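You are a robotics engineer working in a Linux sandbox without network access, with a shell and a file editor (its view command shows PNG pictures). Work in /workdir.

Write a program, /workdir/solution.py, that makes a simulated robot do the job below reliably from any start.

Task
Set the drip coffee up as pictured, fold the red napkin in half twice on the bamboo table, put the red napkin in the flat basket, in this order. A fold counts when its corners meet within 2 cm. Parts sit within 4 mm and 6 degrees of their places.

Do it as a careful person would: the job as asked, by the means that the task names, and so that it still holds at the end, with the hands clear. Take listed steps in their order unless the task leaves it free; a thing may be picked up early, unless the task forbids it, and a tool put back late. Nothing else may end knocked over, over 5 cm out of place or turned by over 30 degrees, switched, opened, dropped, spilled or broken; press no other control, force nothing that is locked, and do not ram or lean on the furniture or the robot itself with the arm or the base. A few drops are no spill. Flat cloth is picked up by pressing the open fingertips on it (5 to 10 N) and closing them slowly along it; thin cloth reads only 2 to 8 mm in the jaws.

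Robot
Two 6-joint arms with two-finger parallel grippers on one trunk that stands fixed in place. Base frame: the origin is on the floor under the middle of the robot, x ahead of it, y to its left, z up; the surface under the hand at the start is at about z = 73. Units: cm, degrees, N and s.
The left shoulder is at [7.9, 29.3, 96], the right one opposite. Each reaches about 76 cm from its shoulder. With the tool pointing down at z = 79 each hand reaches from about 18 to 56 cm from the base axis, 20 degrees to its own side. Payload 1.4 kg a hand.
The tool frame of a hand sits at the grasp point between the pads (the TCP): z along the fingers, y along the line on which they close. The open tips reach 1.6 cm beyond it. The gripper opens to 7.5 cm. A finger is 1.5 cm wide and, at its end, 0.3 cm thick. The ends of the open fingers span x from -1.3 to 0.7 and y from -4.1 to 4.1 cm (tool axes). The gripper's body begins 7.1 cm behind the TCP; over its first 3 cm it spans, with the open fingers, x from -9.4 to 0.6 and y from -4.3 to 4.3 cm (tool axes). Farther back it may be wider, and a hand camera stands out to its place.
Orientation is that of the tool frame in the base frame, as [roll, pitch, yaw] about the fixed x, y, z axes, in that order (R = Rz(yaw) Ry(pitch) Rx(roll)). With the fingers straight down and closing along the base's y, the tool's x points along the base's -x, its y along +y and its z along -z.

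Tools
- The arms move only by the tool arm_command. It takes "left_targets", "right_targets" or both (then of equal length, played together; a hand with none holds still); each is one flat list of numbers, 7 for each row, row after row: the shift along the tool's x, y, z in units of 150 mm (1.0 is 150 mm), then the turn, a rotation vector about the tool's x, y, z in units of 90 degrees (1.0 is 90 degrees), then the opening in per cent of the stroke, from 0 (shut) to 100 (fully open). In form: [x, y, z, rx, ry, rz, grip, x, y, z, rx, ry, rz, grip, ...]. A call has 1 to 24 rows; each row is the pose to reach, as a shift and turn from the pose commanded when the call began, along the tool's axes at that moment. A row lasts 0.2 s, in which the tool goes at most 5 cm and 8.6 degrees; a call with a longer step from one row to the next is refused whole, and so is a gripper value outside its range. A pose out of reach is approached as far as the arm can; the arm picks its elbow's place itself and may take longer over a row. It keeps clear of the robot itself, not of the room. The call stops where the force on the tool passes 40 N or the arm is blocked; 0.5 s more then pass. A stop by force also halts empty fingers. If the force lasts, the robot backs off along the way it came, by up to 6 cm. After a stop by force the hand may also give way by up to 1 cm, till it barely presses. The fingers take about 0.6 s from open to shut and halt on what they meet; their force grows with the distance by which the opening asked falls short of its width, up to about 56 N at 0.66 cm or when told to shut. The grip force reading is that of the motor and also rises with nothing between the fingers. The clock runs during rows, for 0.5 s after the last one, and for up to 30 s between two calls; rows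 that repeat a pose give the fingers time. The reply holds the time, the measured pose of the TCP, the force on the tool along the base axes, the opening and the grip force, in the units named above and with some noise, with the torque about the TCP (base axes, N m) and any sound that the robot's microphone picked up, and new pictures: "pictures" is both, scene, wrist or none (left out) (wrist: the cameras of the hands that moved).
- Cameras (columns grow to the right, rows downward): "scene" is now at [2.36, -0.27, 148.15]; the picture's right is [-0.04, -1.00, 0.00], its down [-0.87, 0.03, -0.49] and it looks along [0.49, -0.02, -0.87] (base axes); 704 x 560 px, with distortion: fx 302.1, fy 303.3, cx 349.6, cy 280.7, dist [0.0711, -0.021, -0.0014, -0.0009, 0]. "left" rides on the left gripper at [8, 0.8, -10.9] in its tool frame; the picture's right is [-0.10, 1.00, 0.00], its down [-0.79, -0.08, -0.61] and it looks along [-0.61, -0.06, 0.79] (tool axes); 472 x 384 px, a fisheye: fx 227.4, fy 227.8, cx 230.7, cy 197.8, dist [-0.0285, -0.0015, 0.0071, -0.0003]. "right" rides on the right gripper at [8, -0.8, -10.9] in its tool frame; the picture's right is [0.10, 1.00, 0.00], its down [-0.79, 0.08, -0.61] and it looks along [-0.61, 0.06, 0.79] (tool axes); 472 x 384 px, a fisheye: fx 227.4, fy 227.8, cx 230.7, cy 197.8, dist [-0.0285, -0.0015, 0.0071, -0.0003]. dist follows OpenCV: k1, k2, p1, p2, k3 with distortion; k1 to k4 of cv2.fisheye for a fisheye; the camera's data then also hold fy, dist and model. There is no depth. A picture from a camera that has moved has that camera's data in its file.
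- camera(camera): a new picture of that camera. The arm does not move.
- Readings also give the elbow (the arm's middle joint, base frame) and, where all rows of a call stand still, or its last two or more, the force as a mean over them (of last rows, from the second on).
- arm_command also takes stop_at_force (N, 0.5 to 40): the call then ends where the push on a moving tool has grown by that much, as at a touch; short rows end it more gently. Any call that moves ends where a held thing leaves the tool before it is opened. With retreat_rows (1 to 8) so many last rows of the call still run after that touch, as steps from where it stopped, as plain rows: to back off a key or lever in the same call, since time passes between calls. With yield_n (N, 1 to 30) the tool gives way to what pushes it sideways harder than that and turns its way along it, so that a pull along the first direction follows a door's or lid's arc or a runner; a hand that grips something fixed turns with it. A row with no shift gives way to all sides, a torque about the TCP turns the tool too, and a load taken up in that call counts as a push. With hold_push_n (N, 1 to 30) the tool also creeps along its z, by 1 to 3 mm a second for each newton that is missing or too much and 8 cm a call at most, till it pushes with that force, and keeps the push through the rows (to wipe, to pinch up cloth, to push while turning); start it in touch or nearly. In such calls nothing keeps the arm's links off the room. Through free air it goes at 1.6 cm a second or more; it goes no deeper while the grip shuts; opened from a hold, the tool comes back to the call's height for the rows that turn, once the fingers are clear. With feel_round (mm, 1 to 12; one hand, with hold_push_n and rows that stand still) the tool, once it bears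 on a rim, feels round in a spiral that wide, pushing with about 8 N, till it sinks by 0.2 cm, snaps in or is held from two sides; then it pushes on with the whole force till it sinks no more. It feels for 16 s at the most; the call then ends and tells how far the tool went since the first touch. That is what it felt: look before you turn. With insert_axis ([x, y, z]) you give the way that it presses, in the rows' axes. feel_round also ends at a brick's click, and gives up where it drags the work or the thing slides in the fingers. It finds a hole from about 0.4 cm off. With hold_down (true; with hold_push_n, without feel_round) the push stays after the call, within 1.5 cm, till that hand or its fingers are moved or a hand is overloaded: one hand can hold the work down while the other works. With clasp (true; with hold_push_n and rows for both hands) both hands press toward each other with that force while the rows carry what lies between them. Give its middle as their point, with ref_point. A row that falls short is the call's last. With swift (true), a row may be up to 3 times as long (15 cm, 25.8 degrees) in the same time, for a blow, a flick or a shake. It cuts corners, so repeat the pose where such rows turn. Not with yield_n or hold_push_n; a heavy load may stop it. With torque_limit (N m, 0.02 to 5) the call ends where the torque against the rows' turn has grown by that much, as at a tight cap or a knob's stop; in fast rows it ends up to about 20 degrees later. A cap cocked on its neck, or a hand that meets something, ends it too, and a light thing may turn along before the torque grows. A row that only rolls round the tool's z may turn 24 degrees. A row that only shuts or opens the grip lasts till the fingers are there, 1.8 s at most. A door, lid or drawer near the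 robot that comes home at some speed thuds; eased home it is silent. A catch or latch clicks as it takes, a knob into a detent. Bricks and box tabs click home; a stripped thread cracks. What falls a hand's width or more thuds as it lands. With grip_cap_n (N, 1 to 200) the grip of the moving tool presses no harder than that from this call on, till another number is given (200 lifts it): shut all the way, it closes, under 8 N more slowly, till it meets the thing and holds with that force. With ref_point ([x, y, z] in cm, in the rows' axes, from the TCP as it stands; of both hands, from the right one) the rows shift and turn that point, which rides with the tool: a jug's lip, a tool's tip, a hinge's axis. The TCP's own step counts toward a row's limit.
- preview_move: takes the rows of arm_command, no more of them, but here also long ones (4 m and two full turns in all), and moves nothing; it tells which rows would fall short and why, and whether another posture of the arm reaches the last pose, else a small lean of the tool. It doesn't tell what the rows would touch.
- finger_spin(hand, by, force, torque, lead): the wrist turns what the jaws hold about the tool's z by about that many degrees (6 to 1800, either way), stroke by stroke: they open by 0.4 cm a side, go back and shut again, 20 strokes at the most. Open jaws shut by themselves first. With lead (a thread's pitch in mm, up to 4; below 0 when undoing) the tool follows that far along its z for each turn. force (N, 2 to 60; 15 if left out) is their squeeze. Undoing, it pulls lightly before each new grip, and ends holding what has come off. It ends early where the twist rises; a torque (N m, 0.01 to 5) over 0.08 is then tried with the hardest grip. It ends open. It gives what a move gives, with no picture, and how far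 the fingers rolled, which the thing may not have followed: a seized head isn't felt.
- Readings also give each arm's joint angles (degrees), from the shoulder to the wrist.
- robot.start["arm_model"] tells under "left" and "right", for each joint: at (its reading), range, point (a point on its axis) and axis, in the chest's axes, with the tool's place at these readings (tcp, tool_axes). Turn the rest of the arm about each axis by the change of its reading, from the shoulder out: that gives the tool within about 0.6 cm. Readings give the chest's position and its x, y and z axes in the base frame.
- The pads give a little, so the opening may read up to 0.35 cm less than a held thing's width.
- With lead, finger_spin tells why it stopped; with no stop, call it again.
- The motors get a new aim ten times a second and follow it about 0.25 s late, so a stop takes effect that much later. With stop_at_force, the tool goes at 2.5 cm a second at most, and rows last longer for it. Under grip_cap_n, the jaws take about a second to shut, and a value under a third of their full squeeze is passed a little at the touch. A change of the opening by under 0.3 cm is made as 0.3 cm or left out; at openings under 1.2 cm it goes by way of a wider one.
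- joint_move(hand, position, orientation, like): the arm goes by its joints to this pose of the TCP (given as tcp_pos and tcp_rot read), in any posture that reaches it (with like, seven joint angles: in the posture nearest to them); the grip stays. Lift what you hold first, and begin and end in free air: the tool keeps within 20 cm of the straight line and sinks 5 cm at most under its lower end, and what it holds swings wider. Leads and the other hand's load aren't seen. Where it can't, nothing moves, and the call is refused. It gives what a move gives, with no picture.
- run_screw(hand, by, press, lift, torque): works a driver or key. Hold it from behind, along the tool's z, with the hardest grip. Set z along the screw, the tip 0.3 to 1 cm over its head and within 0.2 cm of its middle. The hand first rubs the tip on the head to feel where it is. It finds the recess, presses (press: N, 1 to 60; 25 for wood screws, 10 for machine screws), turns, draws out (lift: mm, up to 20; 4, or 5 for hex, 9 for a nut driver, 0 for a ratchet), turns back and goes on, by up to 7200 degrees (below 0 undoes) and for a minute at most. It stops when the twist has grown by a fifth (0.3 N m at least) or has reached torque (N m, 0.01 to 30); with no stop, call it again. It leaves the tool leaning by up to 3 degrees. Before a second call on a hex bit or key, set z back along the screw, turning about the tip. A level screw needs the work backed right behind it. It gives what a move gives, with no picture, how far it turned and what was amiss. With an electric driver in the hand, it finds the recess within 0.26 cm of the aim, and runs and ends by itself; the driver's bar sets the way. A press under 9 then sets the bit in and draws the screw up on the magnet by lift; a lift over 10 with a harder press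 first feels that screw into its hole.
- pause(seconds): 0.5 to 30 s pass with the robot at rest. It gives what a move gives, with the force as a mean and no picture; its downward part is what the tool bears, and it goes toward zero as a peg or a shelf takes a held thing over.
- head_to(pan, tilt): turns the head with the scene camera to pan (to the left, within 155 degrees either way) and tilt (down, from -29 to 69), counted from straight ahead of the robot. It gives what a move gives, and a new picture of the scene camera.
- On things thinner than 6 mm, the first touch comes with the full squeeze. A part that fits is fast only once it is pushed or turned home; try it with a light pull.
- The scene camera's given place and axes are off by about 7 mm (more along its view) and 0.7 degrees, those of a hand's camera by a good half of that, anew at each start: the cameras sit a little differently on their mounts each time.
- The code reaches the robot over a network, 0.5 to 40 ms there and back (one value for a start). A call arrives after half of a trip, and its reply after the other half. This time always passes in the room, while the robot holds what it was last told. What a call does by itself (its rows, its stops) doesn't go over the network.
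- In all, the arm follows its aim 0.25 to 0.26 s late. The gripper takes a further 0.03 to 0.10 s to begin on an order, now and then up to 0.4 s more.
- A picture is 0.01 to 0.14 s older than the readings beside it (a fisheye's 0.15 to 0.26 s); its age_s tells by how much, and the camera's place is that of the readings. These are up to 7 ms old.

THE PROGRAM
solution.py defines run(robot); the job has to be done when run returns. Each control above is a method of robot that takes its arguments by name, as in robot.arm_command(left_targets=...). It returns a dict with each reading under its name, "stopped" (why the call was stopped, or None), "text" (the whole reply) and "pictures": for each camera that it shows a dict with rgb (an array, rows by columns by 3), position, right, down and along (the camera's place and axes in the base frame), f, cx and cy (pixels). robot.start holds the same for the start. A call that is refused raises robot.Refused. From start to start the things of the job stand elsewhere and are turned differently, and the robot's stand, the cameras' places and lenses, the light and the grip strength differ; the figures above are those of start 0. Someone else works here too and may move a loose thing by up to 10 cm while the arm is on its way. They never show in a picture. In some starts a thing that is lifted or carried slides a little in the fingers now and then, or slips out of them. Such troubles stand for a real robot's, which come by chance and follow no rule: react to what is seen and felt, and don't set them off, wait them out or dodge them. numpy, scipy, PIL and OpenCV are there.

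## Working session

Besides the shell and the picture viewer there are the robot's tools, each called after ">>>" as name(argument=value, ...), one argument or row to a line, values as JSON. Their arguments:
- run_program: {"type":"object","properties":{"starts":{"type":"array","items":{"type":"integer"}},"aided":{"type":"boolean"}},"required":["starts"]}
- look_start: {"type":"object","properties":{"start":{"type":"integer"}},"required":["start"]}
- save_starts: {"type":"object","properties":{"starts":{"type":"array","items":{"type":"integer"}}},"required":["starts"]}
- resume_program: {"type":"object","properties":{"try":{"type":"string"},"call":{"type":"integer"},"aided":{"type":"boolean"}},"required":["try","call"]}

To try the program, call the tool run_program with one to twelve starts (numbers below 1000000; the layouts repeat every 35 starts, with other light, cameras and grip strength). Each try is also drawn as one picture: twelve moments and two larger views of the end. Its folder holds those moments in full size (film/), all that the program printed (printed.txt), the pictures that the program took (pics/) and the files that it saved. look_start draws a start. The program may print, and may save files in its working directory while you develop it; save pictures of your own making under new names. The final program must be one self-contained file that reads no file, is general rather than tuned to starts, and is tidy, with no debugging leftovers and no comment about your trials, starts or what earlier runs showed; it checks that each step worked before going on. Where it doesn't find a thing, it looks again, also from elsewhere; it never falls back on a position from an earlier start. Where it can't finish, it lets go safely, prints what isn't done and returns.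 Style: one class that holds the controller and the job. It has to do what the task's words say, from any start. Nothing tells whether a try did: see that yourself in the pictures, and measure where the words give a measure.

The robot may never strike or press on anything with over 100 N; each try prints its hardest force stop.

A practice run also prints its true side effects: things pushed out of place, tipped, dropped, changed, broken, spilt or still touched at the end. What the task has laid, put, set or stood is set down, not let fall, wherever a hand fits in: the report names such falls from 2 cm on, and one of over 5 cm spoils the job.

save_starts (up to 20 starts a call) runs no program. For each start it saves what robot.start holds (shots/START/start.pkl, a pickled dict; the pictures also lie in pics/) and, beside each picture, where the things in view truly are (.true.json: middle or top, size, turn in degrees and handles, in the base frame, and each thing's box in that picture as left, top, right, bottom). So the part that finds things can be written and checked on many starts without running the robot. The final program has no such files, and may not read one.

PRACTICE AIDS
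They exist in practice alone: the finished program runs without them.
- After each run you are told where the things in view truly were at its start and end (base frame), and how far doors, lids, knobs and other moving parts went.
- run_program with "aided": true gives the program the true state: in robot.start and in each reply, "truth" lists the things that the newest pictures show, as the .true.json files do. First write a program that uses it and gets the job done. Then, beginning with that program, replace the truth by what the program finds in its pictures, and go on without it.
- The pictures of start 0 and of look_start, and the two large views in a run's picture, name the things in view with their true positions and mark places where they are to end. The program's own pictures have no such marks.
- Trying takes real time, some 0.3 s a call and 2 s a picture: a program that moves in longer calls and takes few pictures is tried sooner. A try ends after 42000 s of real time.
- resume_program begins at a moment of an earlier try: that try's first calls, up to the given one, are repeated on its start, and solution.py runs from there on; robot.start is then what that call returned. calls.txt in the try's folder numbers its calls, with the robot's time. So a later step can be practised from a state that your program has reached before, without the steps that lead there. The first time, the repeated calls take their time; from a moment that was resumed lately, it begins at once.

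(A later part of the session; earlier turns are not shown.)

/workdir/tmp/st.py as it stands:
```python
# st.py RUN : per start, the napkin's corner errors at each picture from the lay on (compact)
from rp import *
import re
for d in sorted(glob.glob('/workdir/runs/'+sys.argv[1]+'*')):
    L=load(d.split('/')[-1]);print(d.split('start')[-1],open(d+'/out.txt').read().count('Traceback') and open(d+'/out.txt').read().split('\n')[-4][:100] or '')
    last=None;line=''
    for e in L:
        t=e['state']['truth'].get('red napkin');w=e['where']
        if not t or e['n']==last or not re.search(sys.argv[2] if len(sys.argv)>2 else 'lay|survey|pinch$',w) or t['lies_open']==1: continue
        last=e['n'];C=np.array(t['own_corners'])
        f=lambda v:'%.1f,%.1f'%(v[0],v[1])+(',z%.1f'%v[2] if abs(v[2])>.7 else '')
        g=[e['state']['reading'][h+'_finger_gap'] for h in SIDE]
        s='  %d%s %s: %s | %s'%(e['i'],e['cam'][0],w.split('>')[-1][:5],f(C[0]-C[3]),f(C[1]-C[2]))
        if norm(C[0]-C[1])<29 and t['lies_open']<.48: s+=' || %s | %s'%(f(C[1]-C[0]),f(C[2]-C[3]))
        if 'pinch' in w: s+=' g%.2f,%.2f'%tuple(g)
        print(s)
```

View /workdir/tmp/b.png

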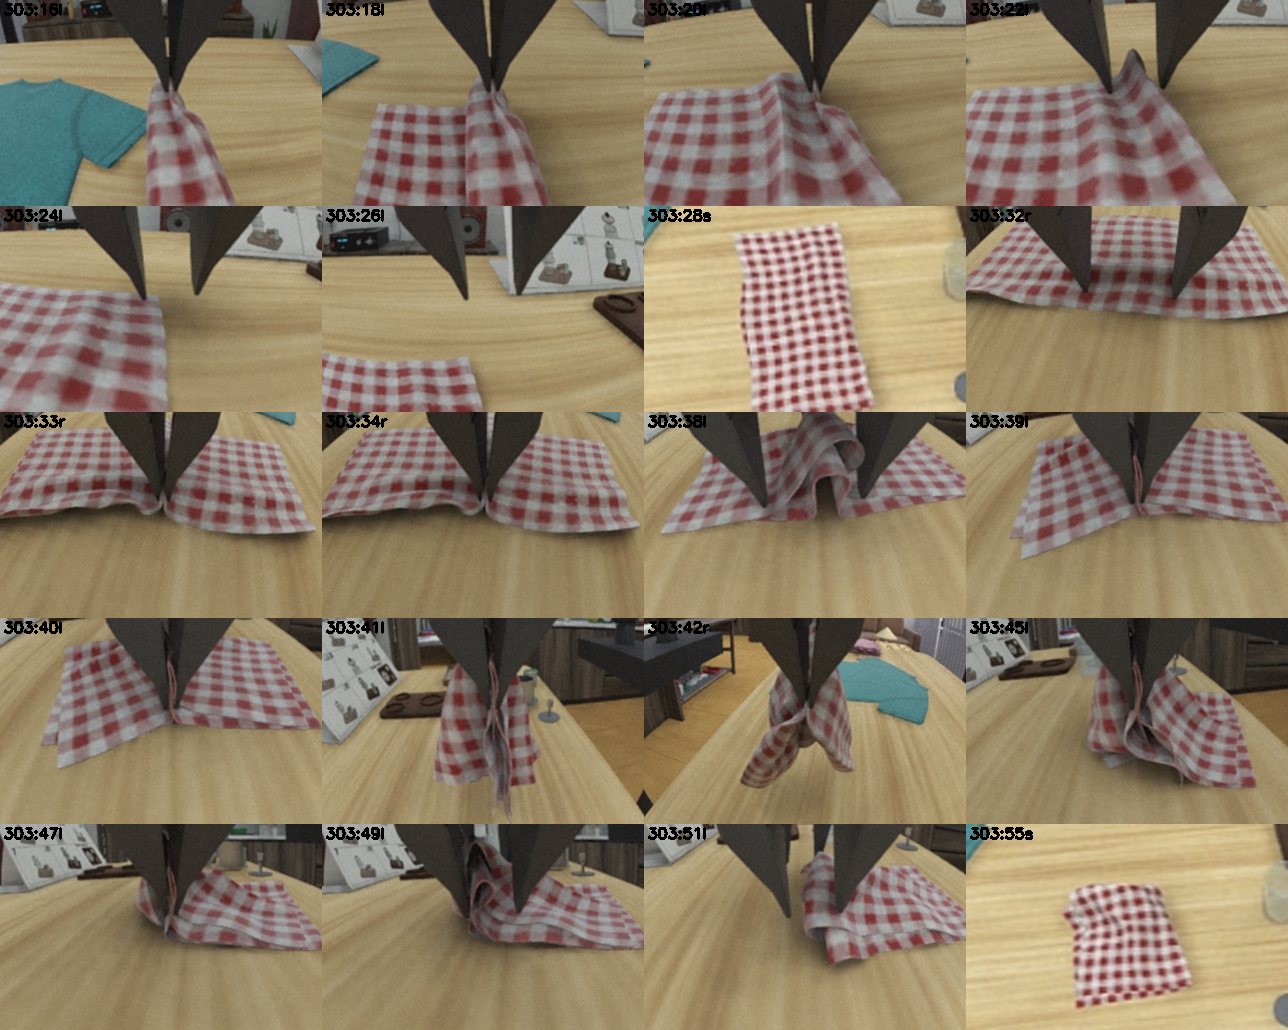

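```bash
cd /workdir/tmp && python3 st.py 019 'survey' | cut -c1-110; python3 st.py 022 'survey' | cut -c1-110; cat 70_edge_v3.txt | head -150
```

```text
111 
  22s surve: -1.1,-0.7,z1.2 | -2.6,-0.1,z1.5
  36s surve: -0.1,-0.8 | -2.3,2.4 || -1.5,1.0,z1.0 | 0.7,-2.2,z1.1
  46s surve: 0.3,8.8,z-3.1 | -1.7,7.0,z-3.4 || 0.9,-4.6 | 2.9,-2.8
117 
  23s surve: -3.1,-0.5 | -1.5,0.3,z1.5
  36s surve: -0.7,-0.4 | -1.1,1.9,z-2.3 || -2.0,-1.1,z1.4 | -1.6,-3.4,z4.1
  47s surve: 6.1,3.4,z1.0 | -3.3,4.5,z0.8 || -3.1,-1.9 | 6.3,-3.0
126 
  24s surve: -4.4,-1.2 | -2.0,0.3,z1.5
  38s surve: -2.6,-1.2,z0.7 | 0.5,1.0,z-1.2 || 3.7,-0.3 | 0.6,-2.5,z1.4
  48s surve: 3.6,-1.9 | -6.0,4.1 || -4.6,-1.0 | 5.0,-7.0
128 RuntimeError: the fingers did not catch the napkin
  21s surve: -0.5,-0.5,z1.4 | -1.6,0.4,z1.5
131 
  25s surve: -3.9,-1.3 | -11.5,0.2,z0.7 || -3.4,-28.5 | 4.2,-30.0
  38s surve: -3.6,-1.2 | -17.7,13.7,z1.2 || -7.6,-3.7,z0.7 | 6.5,-18.6
  49s surve: -8.6,7.7 | -11.8,16.3,z2.0 || -0.8,-1.9,z1.6 | 2.4,-10.5
138 
  23s surve: -6.5,-1.0,z1.1 | -3.3,0.0,z1.4
  36s surve: -5.9,-1.3,z1.2 | -4.3,14.1,z3.7 || 3.4,-1.9,z2.5 | 1.8,-17.3
  46s surve: -0.9,12.4 | -0.6,10.0 || 5.4,-13.8 | 5.1,-11.4
216 
  28s surve: -2.3,1.0,z0.9 | 0.1,0.1,z0.7
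  55s surve: 3.5,9.3 | 0.8,1.2,z1.0 || 0.8,-1.3,z1.8 | 3.5,6.8,z0.8
  67s surve: -3.2,18.5 | 0.2,1.4 || -1.3,-0.6,z1.8 | -4.7,16.5,z1.8
219 
  28s surve: -1.3,-1.2,z2.0 | 2.0,-0.5
  55s surve: 1.4,4.7 | 1.5,-0.3 || 1.1,-1.3 | 1.0,3.7,z0.7
  67s surve: -3.6,-15.0 | -1.4,8.0,z0.8 || -2.0,2.2,z0.7 | -4.2,-20.8
222 
  28s surve: -0.4,-1.2,z1.2 | 2.2,-0.1
  55s surve: -0.2,0.0 | 1.7,-0.1,z-0.8 || 1.5,-1.3 | -0.4,-1.2,z1.4
  67s surve: 2.8,0.9 | 1.7,-1.0,z-1.3 || 1.7,-1.5 | 2.8,0.4,z1.7
227 
  28s surve: -0.6,-1.0,z1.3 | 1.9,0.1
  55s surve: -2.6,2.2 | 0.3,0.7,z-0.7 || 3.7,-1.7,z0.7 | 0.8,-0.2,z1.4
  67s surve: -0.7,1.8 | 0.4,0.1,z-0.9 || -0.1,-2.4,z0.7 | -1.2,-0.7,z1.6
233 
  28s surve: -1.3,-0.2,z1.8 | 1.6,-1.2
  55s surve: 4.7,3.6 | 0.0,-0.7 || -1.1,0.1,z1.1 | 3.6,4.4,z1.1
  67s surve: 0.0,-1.9 | 1.4,0.2 || -5.5,3.6 | -6.9,1.5
243 
  28s surve: -0.5,-1.5,z1.4 | 2.0,-0.3
  55s surve: 0.8,0.5 | 0.6,1.2,z0.7 || 3.3,2.0,z1.7 | 3.5,1.3,z1.0
  67s surve: 5.3,-14.8,z-1.6 | -20.3,10.8 || -9.7,23.8 | 15.9,-1.8,z-2.0

    # ------------------------------------------------------------ the napkin

    def find_napkin(self):
        """Finds the napkin's corners and the table's edge in the last picture of the scene."""
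        picture, eye = self.pictures['scene'], self.eye('scene')
        spots = cloth_spots(picture, eye)
        if len(spots) * PITCH ** 2 < 100:
            raise RuntimeError('not found: napkin')
        self.corners, frame = cloth_corners(spots)
        self.edge = table_edge(picture, eye, frame[1, 3])
        return spots

    def find_open_napkin(self):
        spots = self.find_napkin()
        for quarter in range(4):
            yaw = heading(self.corners[2:].sum(0) - self.corners[:2].sum(0)) + 90 * quarter
            self.put('napkin', shift(*spots[:, :2].mean(0), TABLE) @ turn(2, yaw), [0.5, 0.5, 0.02, 0.1, 0.1, 2])
            if self.see('scene', 'napkin'):
                self.corners = np.roll(carry(self.pose('napkin'), CORNERS), quarter, 0)
                return
        del self.anchor['napkin']

    def spot_corners(self, hands, which, within=3.0):
        """Corrects these corners of the napkin by the last pictures of the hands, where they show them."""
        for i in which:
            corner = self.corners[i % 4]
            diagonal = sum((corner - other) / norm(corner - other) for other in self.corners[[i % 4 - 1, i % 4 - 3]])
            hand = min(hands, key=lambda hand: norm(self.eye(hand)[:3, 3] - corner))
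            picture, eye = self.pictures[hand], self.eye(hand)
            spots = cloth_spots(picture, eye)
            spots = spots[norm(spots - corner, axis=1) < within + 1]
            if len(spots):
                best = spots[np.argmax(spots @ diagonal)]
                around = best + [0.7 * turn(2, angle)[:3, 0] for angle in range(0, 360, 45)]
                if norm(best - corner) < within and sample(picture['clear'], project(picture, carry(invert(eye), around))).min() > 0.9:
                    self.corners[i % 4] = best + 0.15 * diagonal

    def reach(self, hand, frame, x, z, both, roll=0.0):
        """The hand's pose with its fingertips at x and z in a hem's frame; a roll lifts the one ahead."""
        spot, yaw = carry(frame, [x, 0, z]), facing(hand, frame, both)
        pose = tips_pose(spot, yaw, least_lean(hand, spot, yaw, round(5.5 * V['side'] - 2) * both, lambda pose: self.reading_for(hand, pose))[0])
        pivot = frame @ shift(x, 0, z)
        return pivot @ turn(1, -roll) @ invert(pivot) @ pose

    def sweep(self, frames, *spots, roll=0.0, **options):
        """Moves the hands' fingertips through spots (x, z), each in its own hem's frame."""
        ways = {hand: [self.reading_for(hand, self.reach(hand, frame, x, z, len(frames) > 1, roll)) for x, z in spots]
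                for hand, frame in frames.items()}
        if not self.glide(ways, **options):
            raise RuntimeError('the arms did not get to where they were sent')

    def pinch(self, side, grips, gap, deep, roll, scoop, hover):
        """Gathers the hem of one side between the fingers of each hand, and lifts it a little."""
        def frames():
            return {hand: fold_frames(self.corners, side, along)[0] for hand, along in grips.items()}

        both, middle = len(grips) > 1, deep - gap / 2
        for hand in grips:
            self.travel(hand, self.reach(hand, frames()[hand], middle, 11, both, roll), gap=gap, look=True)
        for height in (hover + 3.5, hover):
            self.spot_corners(grips, (side, side + 1))
            self.sweep(frames(), (middle, height), roll=roll, speed=2.0, look=True)
        self.anchor.pop('napkin', None)
        self.spot_corners(grips, (side, side + 1), 1.0)
        for hand, frame in frames().items():
            goal = self.reach(hand, frame, middle, hover - 0.4, both, roll)
            if norm((goal - self.tool(hand))[:2, 3]) > 0.25:
                self.nudge(hand, goal)
        self.play({hand: [(self.aim[hand], gap)] * 6 for hand in grips}, hold_push_n=7, grip_cap_n=200)
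        self.pinched = {hand: carry(invert(frame) @ self.tool(hand), TIPS) for hand, frame in frames().items()}
        for _ in range(4):
            gaps = {hand: self.reading[hand + '_finger_gap'] for hand in grips}
            shares = [*np.linspace(0, 1, int(max(gaps.values()) / V['step']) + 2)[1:], 1]
            if self.play({hand: [(shift(*frame[:3, 0] * share * gaps[hand] / 2 * scoop) @ self.aim[hand], gaps[hand] * (1 - share))
                                 for share in shares] for hand, frame in frames().items()}, look=True, hold_push_n=7):
                break
        self.glide({hand: [shift(z=5) @ self.aim[hand]] for hand in grips}, gap=0, speed=1.2, look=True)
        for hand in grips:
            self.settle(hand)
        if min(self.reading[hand + '_finger_gap'] for hand in grips) < 0.09:
            raise RuntimeError('the fingers did not catch the napkin')

    def lay(self, frames, short, low, wipe, opening, ahead):
        """Lets the gathered hem fall out of the jaws and wipes it over."""
        both = len(frames) > 1
        for hand, frame in frames.items():
            goal = self.reach(hand, frame, -short, low, both)
            for _ in range(2):
                if abs(goal - self.tool(hand))[:3, 3].max() > 0.25:
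                    self.nudge(hand, goal, look=True)
        self.play({hand: [(shift(*frame[:3, 0] * gap / 2 * ahead) @ self.aim[hand], gap) for gap in [*np.linspace(0, opening, 5)[1:], opening]]
                   for hand, frame in frames.items()}, look=True)
        x = opening / 2 * ahead - short
        for part in (0.5, 1) if wipe else ():
            self.sweep(frames, (x + wipe * part, low + V['rise'] * part - 0.3), speed=1.0, look=True)
        self.sweep(frames, (x + wipe, low + 7), speed=2.0, look=True)

    def fold(self, side, grips, move, layers):
        def ends():
            return {hand: fold_frames(self.corners, side, along + V['skew%d' % layers])[1] for hand, along in grips.items()}

        deep, low = V['deep%d' % layers], V['low%d' % layers]
        short, radius = deep + V['short%d' % layers], 14.5 - deep
        self.pinch(side, grips, V['gap%d' % layers], deep, V['roll%d' % layers], V['scoop%d' % layers], 0.6 + 0.5 * layers)
        if move is not None:
            self.corners = self.corners + move
            self.sweep(ends(), (deep - 28.2, 6), speed=1.5, look=True)
            self.spot_corners(grips, (side + 2, side + 3), 7)
        for way in ([(-15 - 0.7 * radius, 0.75 * radius), (-15, radius)], [(-15 + 0.65 * radius, 0.7 * radius), (-short - 1, low + 1.6)]):
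            self.sweep(ends(), *way, speed=1.5, look=True)
            self.spot_corners(grips, (side + 2, side + 3))
        self.sweep(ends(), (-short, low), speed=1.5, look=True)
        self.lay(ends(), short, low, V['wipe%d' % layers], V['open'], 1)

    def first_fold(self):
        self.survey()
        self.find_open_napkin()
        self.fold(*plan_first_fold(self.corners, self.edge, self.poses(), V['side']), 1)

    def second_fold(self):
        self.survey()
        self.find_napkin()
        self.fold(3, {'left': V['along']}, None, 2)

    def stow(self):
        self.survey()
        self.find_napkin()
        deep, along = V['deep3'], V['along3']
        self.pinch(1, {'right': along}, V['gap3'], deep, V['roll3'], 1, 2.5)
        start = fold_frames(self.corners, 1, along)[0]
        basket = self.pose('basket')
        basket = basket @ turn(2, -90 * round((heading(basket[:2, 0]) + 90) / 90))
        end = basket @ shift(7, -along * 0.8) @ turn(2, -4 * along)
        hang = 14 - deep + 0.5 * abs(along)
        self.sweep({'right': start}, (deep + 2, 7), (deep + 3, 23), speed=1.5, look=True)
        self.sweep({'right': end}, (-hang - deep, 23), (-hang - deep, hang + 3), speed=2.0, look=True)
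        self.sweep({'right': end}, (-hang - deep + 1, hang), (-deep - 0.4 * hang, 0.6 * hang), speed=1.5, look=True)
        self.sweep({'right': end}, (-deep - 0.5, 3.2), (1 - deep, 1.8), speed=1.5, look=True)
        self.lay({'right': end}, deep - 1, 1.8, 0, V['open3'], 0.7)
        self.survey()
```

```bash
cd /workdir/tmp && sed -n '24,200p' 70_hang_v4.txt; sed -n '/^def corner_aims/,$p' 45_hang_v4.txt; sed -n '/^def cloth_spots/,$p' ../src/35_search.py; grep -o "^V=.*" ../runs/022_start222/solution.py;  grep -o "^VARS=.*" ../runs/022_start222/solution.py
```

```text
    def spot_corners(self, hands, which, within=3.0):
        """Corrects these corners of the napkin by the last pictures of the hands, where they show them."""
        for i in which:
            corner = self.corners[i % 4]
            diagonal = sum((corner - other) / norm(corner - other) for other in self.corners[[i % 4 - 1, i % 4 - 3]])
            hand = min(hands, key=lambda hand: norm(self.eye(hand)[:3, 3] - corner))
            picture, eye = self.pictures[hand], self.eye(hand)
            spots = cloth_spots(picture, eye)
            spots = spots[norm(spots - corner, axis=1) < within + 1]
            if len(spots):
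                best = spots[np.argmax(spots @ diagonal)]
                around = best + [0.7 * turn(2, angle)[:3, 0] for angle in range(0, 360, 45)]
                if norm(best - corner) < within and sample(picture['clear'], project(picture, carry(invert(eye), around))).min() > 0.9:
                    self.corners[i % 4] = best + 0.15 * diagonal

    def lead(self, *aims, **options):
        """Moves the hands' fingertips through spots, each hand tilted as its reach and the other hand ask."""
        ways = {hand: [] for hand in aims[0]}
        for aim in aims:
            tools, tilts, _ = ease(aim, self.poses(), self.tilts)
            self.tilts.update(tilts)
            for hand, way in ways.items():
                way.append(self.reading_for(hand, tools[hand]))
        if not self.glide(ways, **options):
            raise RuntimeError('the arms did not get to where they were sent')
        return tools

    def pinch(self, hand, i, facing, gap, deep, hover, holding=None):
        """Gathers a corner between the fingers. holding is the spot and yaw of the other hand, which makes room."""
        def aim(z, swing=0.0):
            yaw = inward(self.corners, i) + swing
            return carry(flat_frame(self.corners[i], yaw), [deep - gap / 2, 0, z]), yaw + 90 * facing

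        def over(z):
            return tips_pose(*aim(z, swing), lean, -V['roll'] * (hover - 0.4) / 0.7 * facing)

        guesses = {other: (0, -20, 25 * SIDE[other]) for other in holding or ()}
        tools, tilts, _ = ease({**(holding or {}), hand: aim(0)}, self.poses(), guesses, [hand], gap=gap)
        self.tilts.update(tilts)
        swing, lean, _ = tilts[hand]
        for other in holding or ():
            self.go(other, tools[other], speed=1.5)
        self.travel(hand, shift(y=-4 * SIDE[hand]) @ over(9), gap=gap, look=True)
        for height in (hover + 3, hover):
            self.spot_corners([hand], [i])
            self.go(hand, over(height), speed=2.0, look=True)
        self.anchor.pop('napkin', None)
        self.spot_corners([hand], [i], 1.0)
        for _ in range(2):
            if norm((over(hover) - self.tool(hand))[:2, 3]) > 0.2:
                self.nudge(hand, over(hover - 0.3))
        self.play({hand: [(self.aim[hand], gap)] * 6}, hold_push_n=7, grip_cap_n=200)
        way = turn(2, inward(self.corners, i) + swing)[:3, 0]
        self.pinched = carry(invert(flat_frame(self.corners[i], heading(way))) @ self.tool(hand), TIPS), swing, lean
        for _ in range(4):
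            left = self.reading[hand + '_finger_gap']
            shares = [*np.linspace(0, 1, int(left / 0.35) + 2)[1:], 1, 1]
            if self.play({hand: [(shift(*way * share * left / 2 * V['scoop']) @ self.aim[hand], left * (1 - share))
                                 for share in shares]}, look=True, hold_push_n=7):
                break
        self.glide({hand: [shift(z=2.5) @ self.aim[hand]]}, gap=0, speed=1.2, look=True)
        self.settle(hand)
        if self.reading[hand + '_finger_gap'] < 0.07:
            raise RuntimeError('the fingers did not catch the napkin')
        return carry(self.tool(hand), TIPS) * [1, 1, 0] + [0, 0, TABLE + 2], aim(0)[1]

    def release(self, tools, facings, opening):
        """Opens the outer fingers, so that the gathered corners fall outward, and lifts the hands."""
        for hand, goal in tools.items():
            for _ in range(2):
                if abs(goal - self.tool(hand))[:3, 3].max() > 0.25:
                    self.nudge(hand, goal)
        self.play({hand: [(shift(z=gap / 3) @ self.aim[hand] @ shift(y=facings[hand] * gap / 2), gap)
                          for gap in [*np.linspace(0, opening, 5)[1:], opening, opening]] for hand in tools}, look=True)
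        self.glide({hand: [shift(0, -3 * SIDE[hand], 6) @ self.aim[hand]] for hand in tools}, speed=2.0, look=True)

    def fold(self, site, facings, layers):
        """Lifts the napkin by its near corners, lays its lower half down at the site and the upper half back on it."""
        def aims(frame, x, z):
            return corner_aims(frame, x, z, width, facings)

        gap, deep, hover = V['gap%d' % layers], V['deep%d' % layers], 0.4 + 0.7 * layers
        self.tilts = {}
        start, width = side_frame(*self.corners[:2]), norm(self.corners[0] - self.corners[1]) - 1.41 * deep - V['slack%d' % layers]
        first = self.pinch('left', 0, facings['left'], gap, deep, hover)
        self.pinch('right', 1, facings['right'], gap + 0.5 * (layers - 1), deep, hover, {'left': first})
        hang = SQUARE - 0.7 * deep
        self.lead(aims(start, 3, 6), aims(start, 6, 18), aims(start, 8, hang + 2), speed=2.0, look=True)
        self.lead(*(aims(blend(start @ shift(8), site @ shift(-2), share), 0, hang + 2) for share in (1 / 3, 2 / 3, 1)), speed=2.0, look=True)
        self.lead(aims(site, 3.5, hang - 3), aims(site, 10, hang - 10), aims(site, 17, hang - 17), speed=1.5, look=True)
        self.corners = carry(site, [[x, y * (width / 2 + 0.7 * deep), 0.2] for x, y in ((0, 1), (0, -1), (15, -1), (15, 1))])
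        self.spot_corners(facings, (0, 1), 5)
        for x, z in ((11, 8.5), (5.5, 5)):
            self.lead(aims(side_frame(*self.corners[:2]), x, z), speed=1.5, look=True)
            self.spot_corners(facings, (0, 1), 2)
        tools = self.lead(aims(side_frame(*self.corners[:2]), 0.7 * deep - V['over%d' % layers], V['low%d' % layers]), speed=1.5, look=True)
        self.release(tools, facings, V['open%d' % layers])

    def first_fold(self):
        self.survey()
        self.find_open_napkin()
        self.fold(strip_site(self.poses(), self.edge), {'left': 1, 'right': 1}, 1)

    def second_fold(self):
        self.survey()
        self.find_napkin()
        self.fold(side_frame(*self.corners[:2]) @ shift(1), {'left': 1, 'right': -1}, 2)

    def stow(self):
        def aims(frame, x, z):
            return {'right': (carry(frame, [x, 0, z]), heading(frame[:2, 0]) + 90)}

        self.survey()
        self.find_napkin()
        self.tilts, deep = {}, V['deep3']
        self.pinch('right', 0, 1, V['gap3'], deep, 2.2)
        start, basket = flat_frame(self.corners[0], inward(self.corners, 0)), self.pose('basket')
        end = basket @ turn(2, -90 * round(heading(basket[:2, 0]) / 90) - 45) @ shift(-10)
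        hang = 20.5 - deep
        self.lead(aims(start, deep + 1, 6), aims(start, deep + 6, hang + 6), speed=2.0, look=True)
        self.lead(aims(end, 4, hang + 6), aims(end, 21, hang + 5), speed=2.0, look=True)
        self.lead(aims(end, 21, hang + 1), aims(end, 17, hang - 2), aims(end, 10, hang - 9), speed=1.5, look=True)
        self.release(self.lead(aims(end, deep, 1.6), speed=1.5, look=True), {'right': 1}, V['open3'])
        self.survey()
def corner_aims(frame, x, z, width, facings):
    """Each hand's spot and yaw for holding the corners of a side, x ahead of its frame and z over it."""
    return {hand: (carry(frame, [x, -SIDE[hand] * width / 2, z]), heading(frame[:2, 0]) + 45 * SIDE[hand] + 90 * facing)
            for hand, facing in facings.items()}


def inward(corners, i):
    """The heading of the diagonal that leads from a corner into the cloth."""
    return heading(sum((other - corners[i]) / norm(other - corners[i]) for other in corners[[i - 1, i - 3]]))


def strip_site(poses, edge):
    """Where the first fold's open side is laid: a frame with x toward the fold, so that the strip points at the robot."""
    site = flat_frame([0, 0], V['theta'] - 90)
    area = np.array([[x, y, 0] for x in np.linspace(0, 19, 5) for y in np.linspace(-15, 15, 7)])
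    site = shift(max(edge + 2, 26) - carry(site, area)[:, 0].min(), poses['server'][1, 3] + 10) @ site
    while any(distance(np.column_stack([carry(site, area), np.full(len(area), 2.5)]), name, pose) < 0
              for name, pose in poses.items() if name in RINGS):
        site = shift(y=1) @ site
    return site
def cloth_spots(picture, camera):
    """The spots that the largest patch of red and white check covers."""
    planes, clear = from_above(picture, camera)
    light, blue, red = np.moveaxis(planes, 2, 0)
    pink = (blue + 0.7 * red > 0.135) & (light + 1.5 * red > 0.35) & clear
    check = cv2.blur((pink & (red > 0.08)).astype(np.float32), (11, 11)) > 0.2
    mask = pink & (cv2.dilate(check.astype(np.uint8), np.ones((13, 13), np.uint8)) > 0)
    count, labels = cv2.connectedComponents(mask.astype(np.uint8))
    return GRID[labels == 1 + np.argmax(np.bincount(labels[mask] - 1, minlength=1))] if count > 1 else GRID[:0, 0]


def cloth_corners(spots):
    """The corners of a patch, counter-clockwise from the near left, and its frame."""
    (x, y), _, angle = cv2.minAreaRect(spots[:, :2].astype(np.float32))
    frame = shift(x, y, TABLE) @ turn(2, (angle + 45) % 90 - 45)
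    return spots[np.argmax(carry(invert(frame), spots)[:, :2] @ np.sign(CORNERS[:, :2]).T, axis=0)], frame


def table_edge(picture, camera, y):
    """How far ahead the table begins near y."""
    light = np.median(from_above(picture, camera)[0][:, abs(GRID[0, :, 1] - y) < 22, 0], axis=1)[:150]
    return GRID[3 + np.argmax((light[6:] - light[:-6]) * light[6:] ** 2), 0, 0]
V=dict(theta=25,roll=1,scoop=1,gap1=3.6,deep1=2.7,slack1=.3,over1=.5,low1=.8,open1=3,gap2=4.6,deep2=3.5,slack2=0,over2=.7,low2=1.5,open2=2.5,gap3=6,deep3=4.4,open3=4,coffee=0,cheat=1)
VARS={216:{},222:dict(scoop=0.5),233:dict(deep1=3.3,gap1=4.2,theta=15),243:dict(deep2=4.4,gap2=5.4),219:dict(roll=1.4),227:dict(deep2=3,gap2=4,theta=32,scoop=.5)}
```

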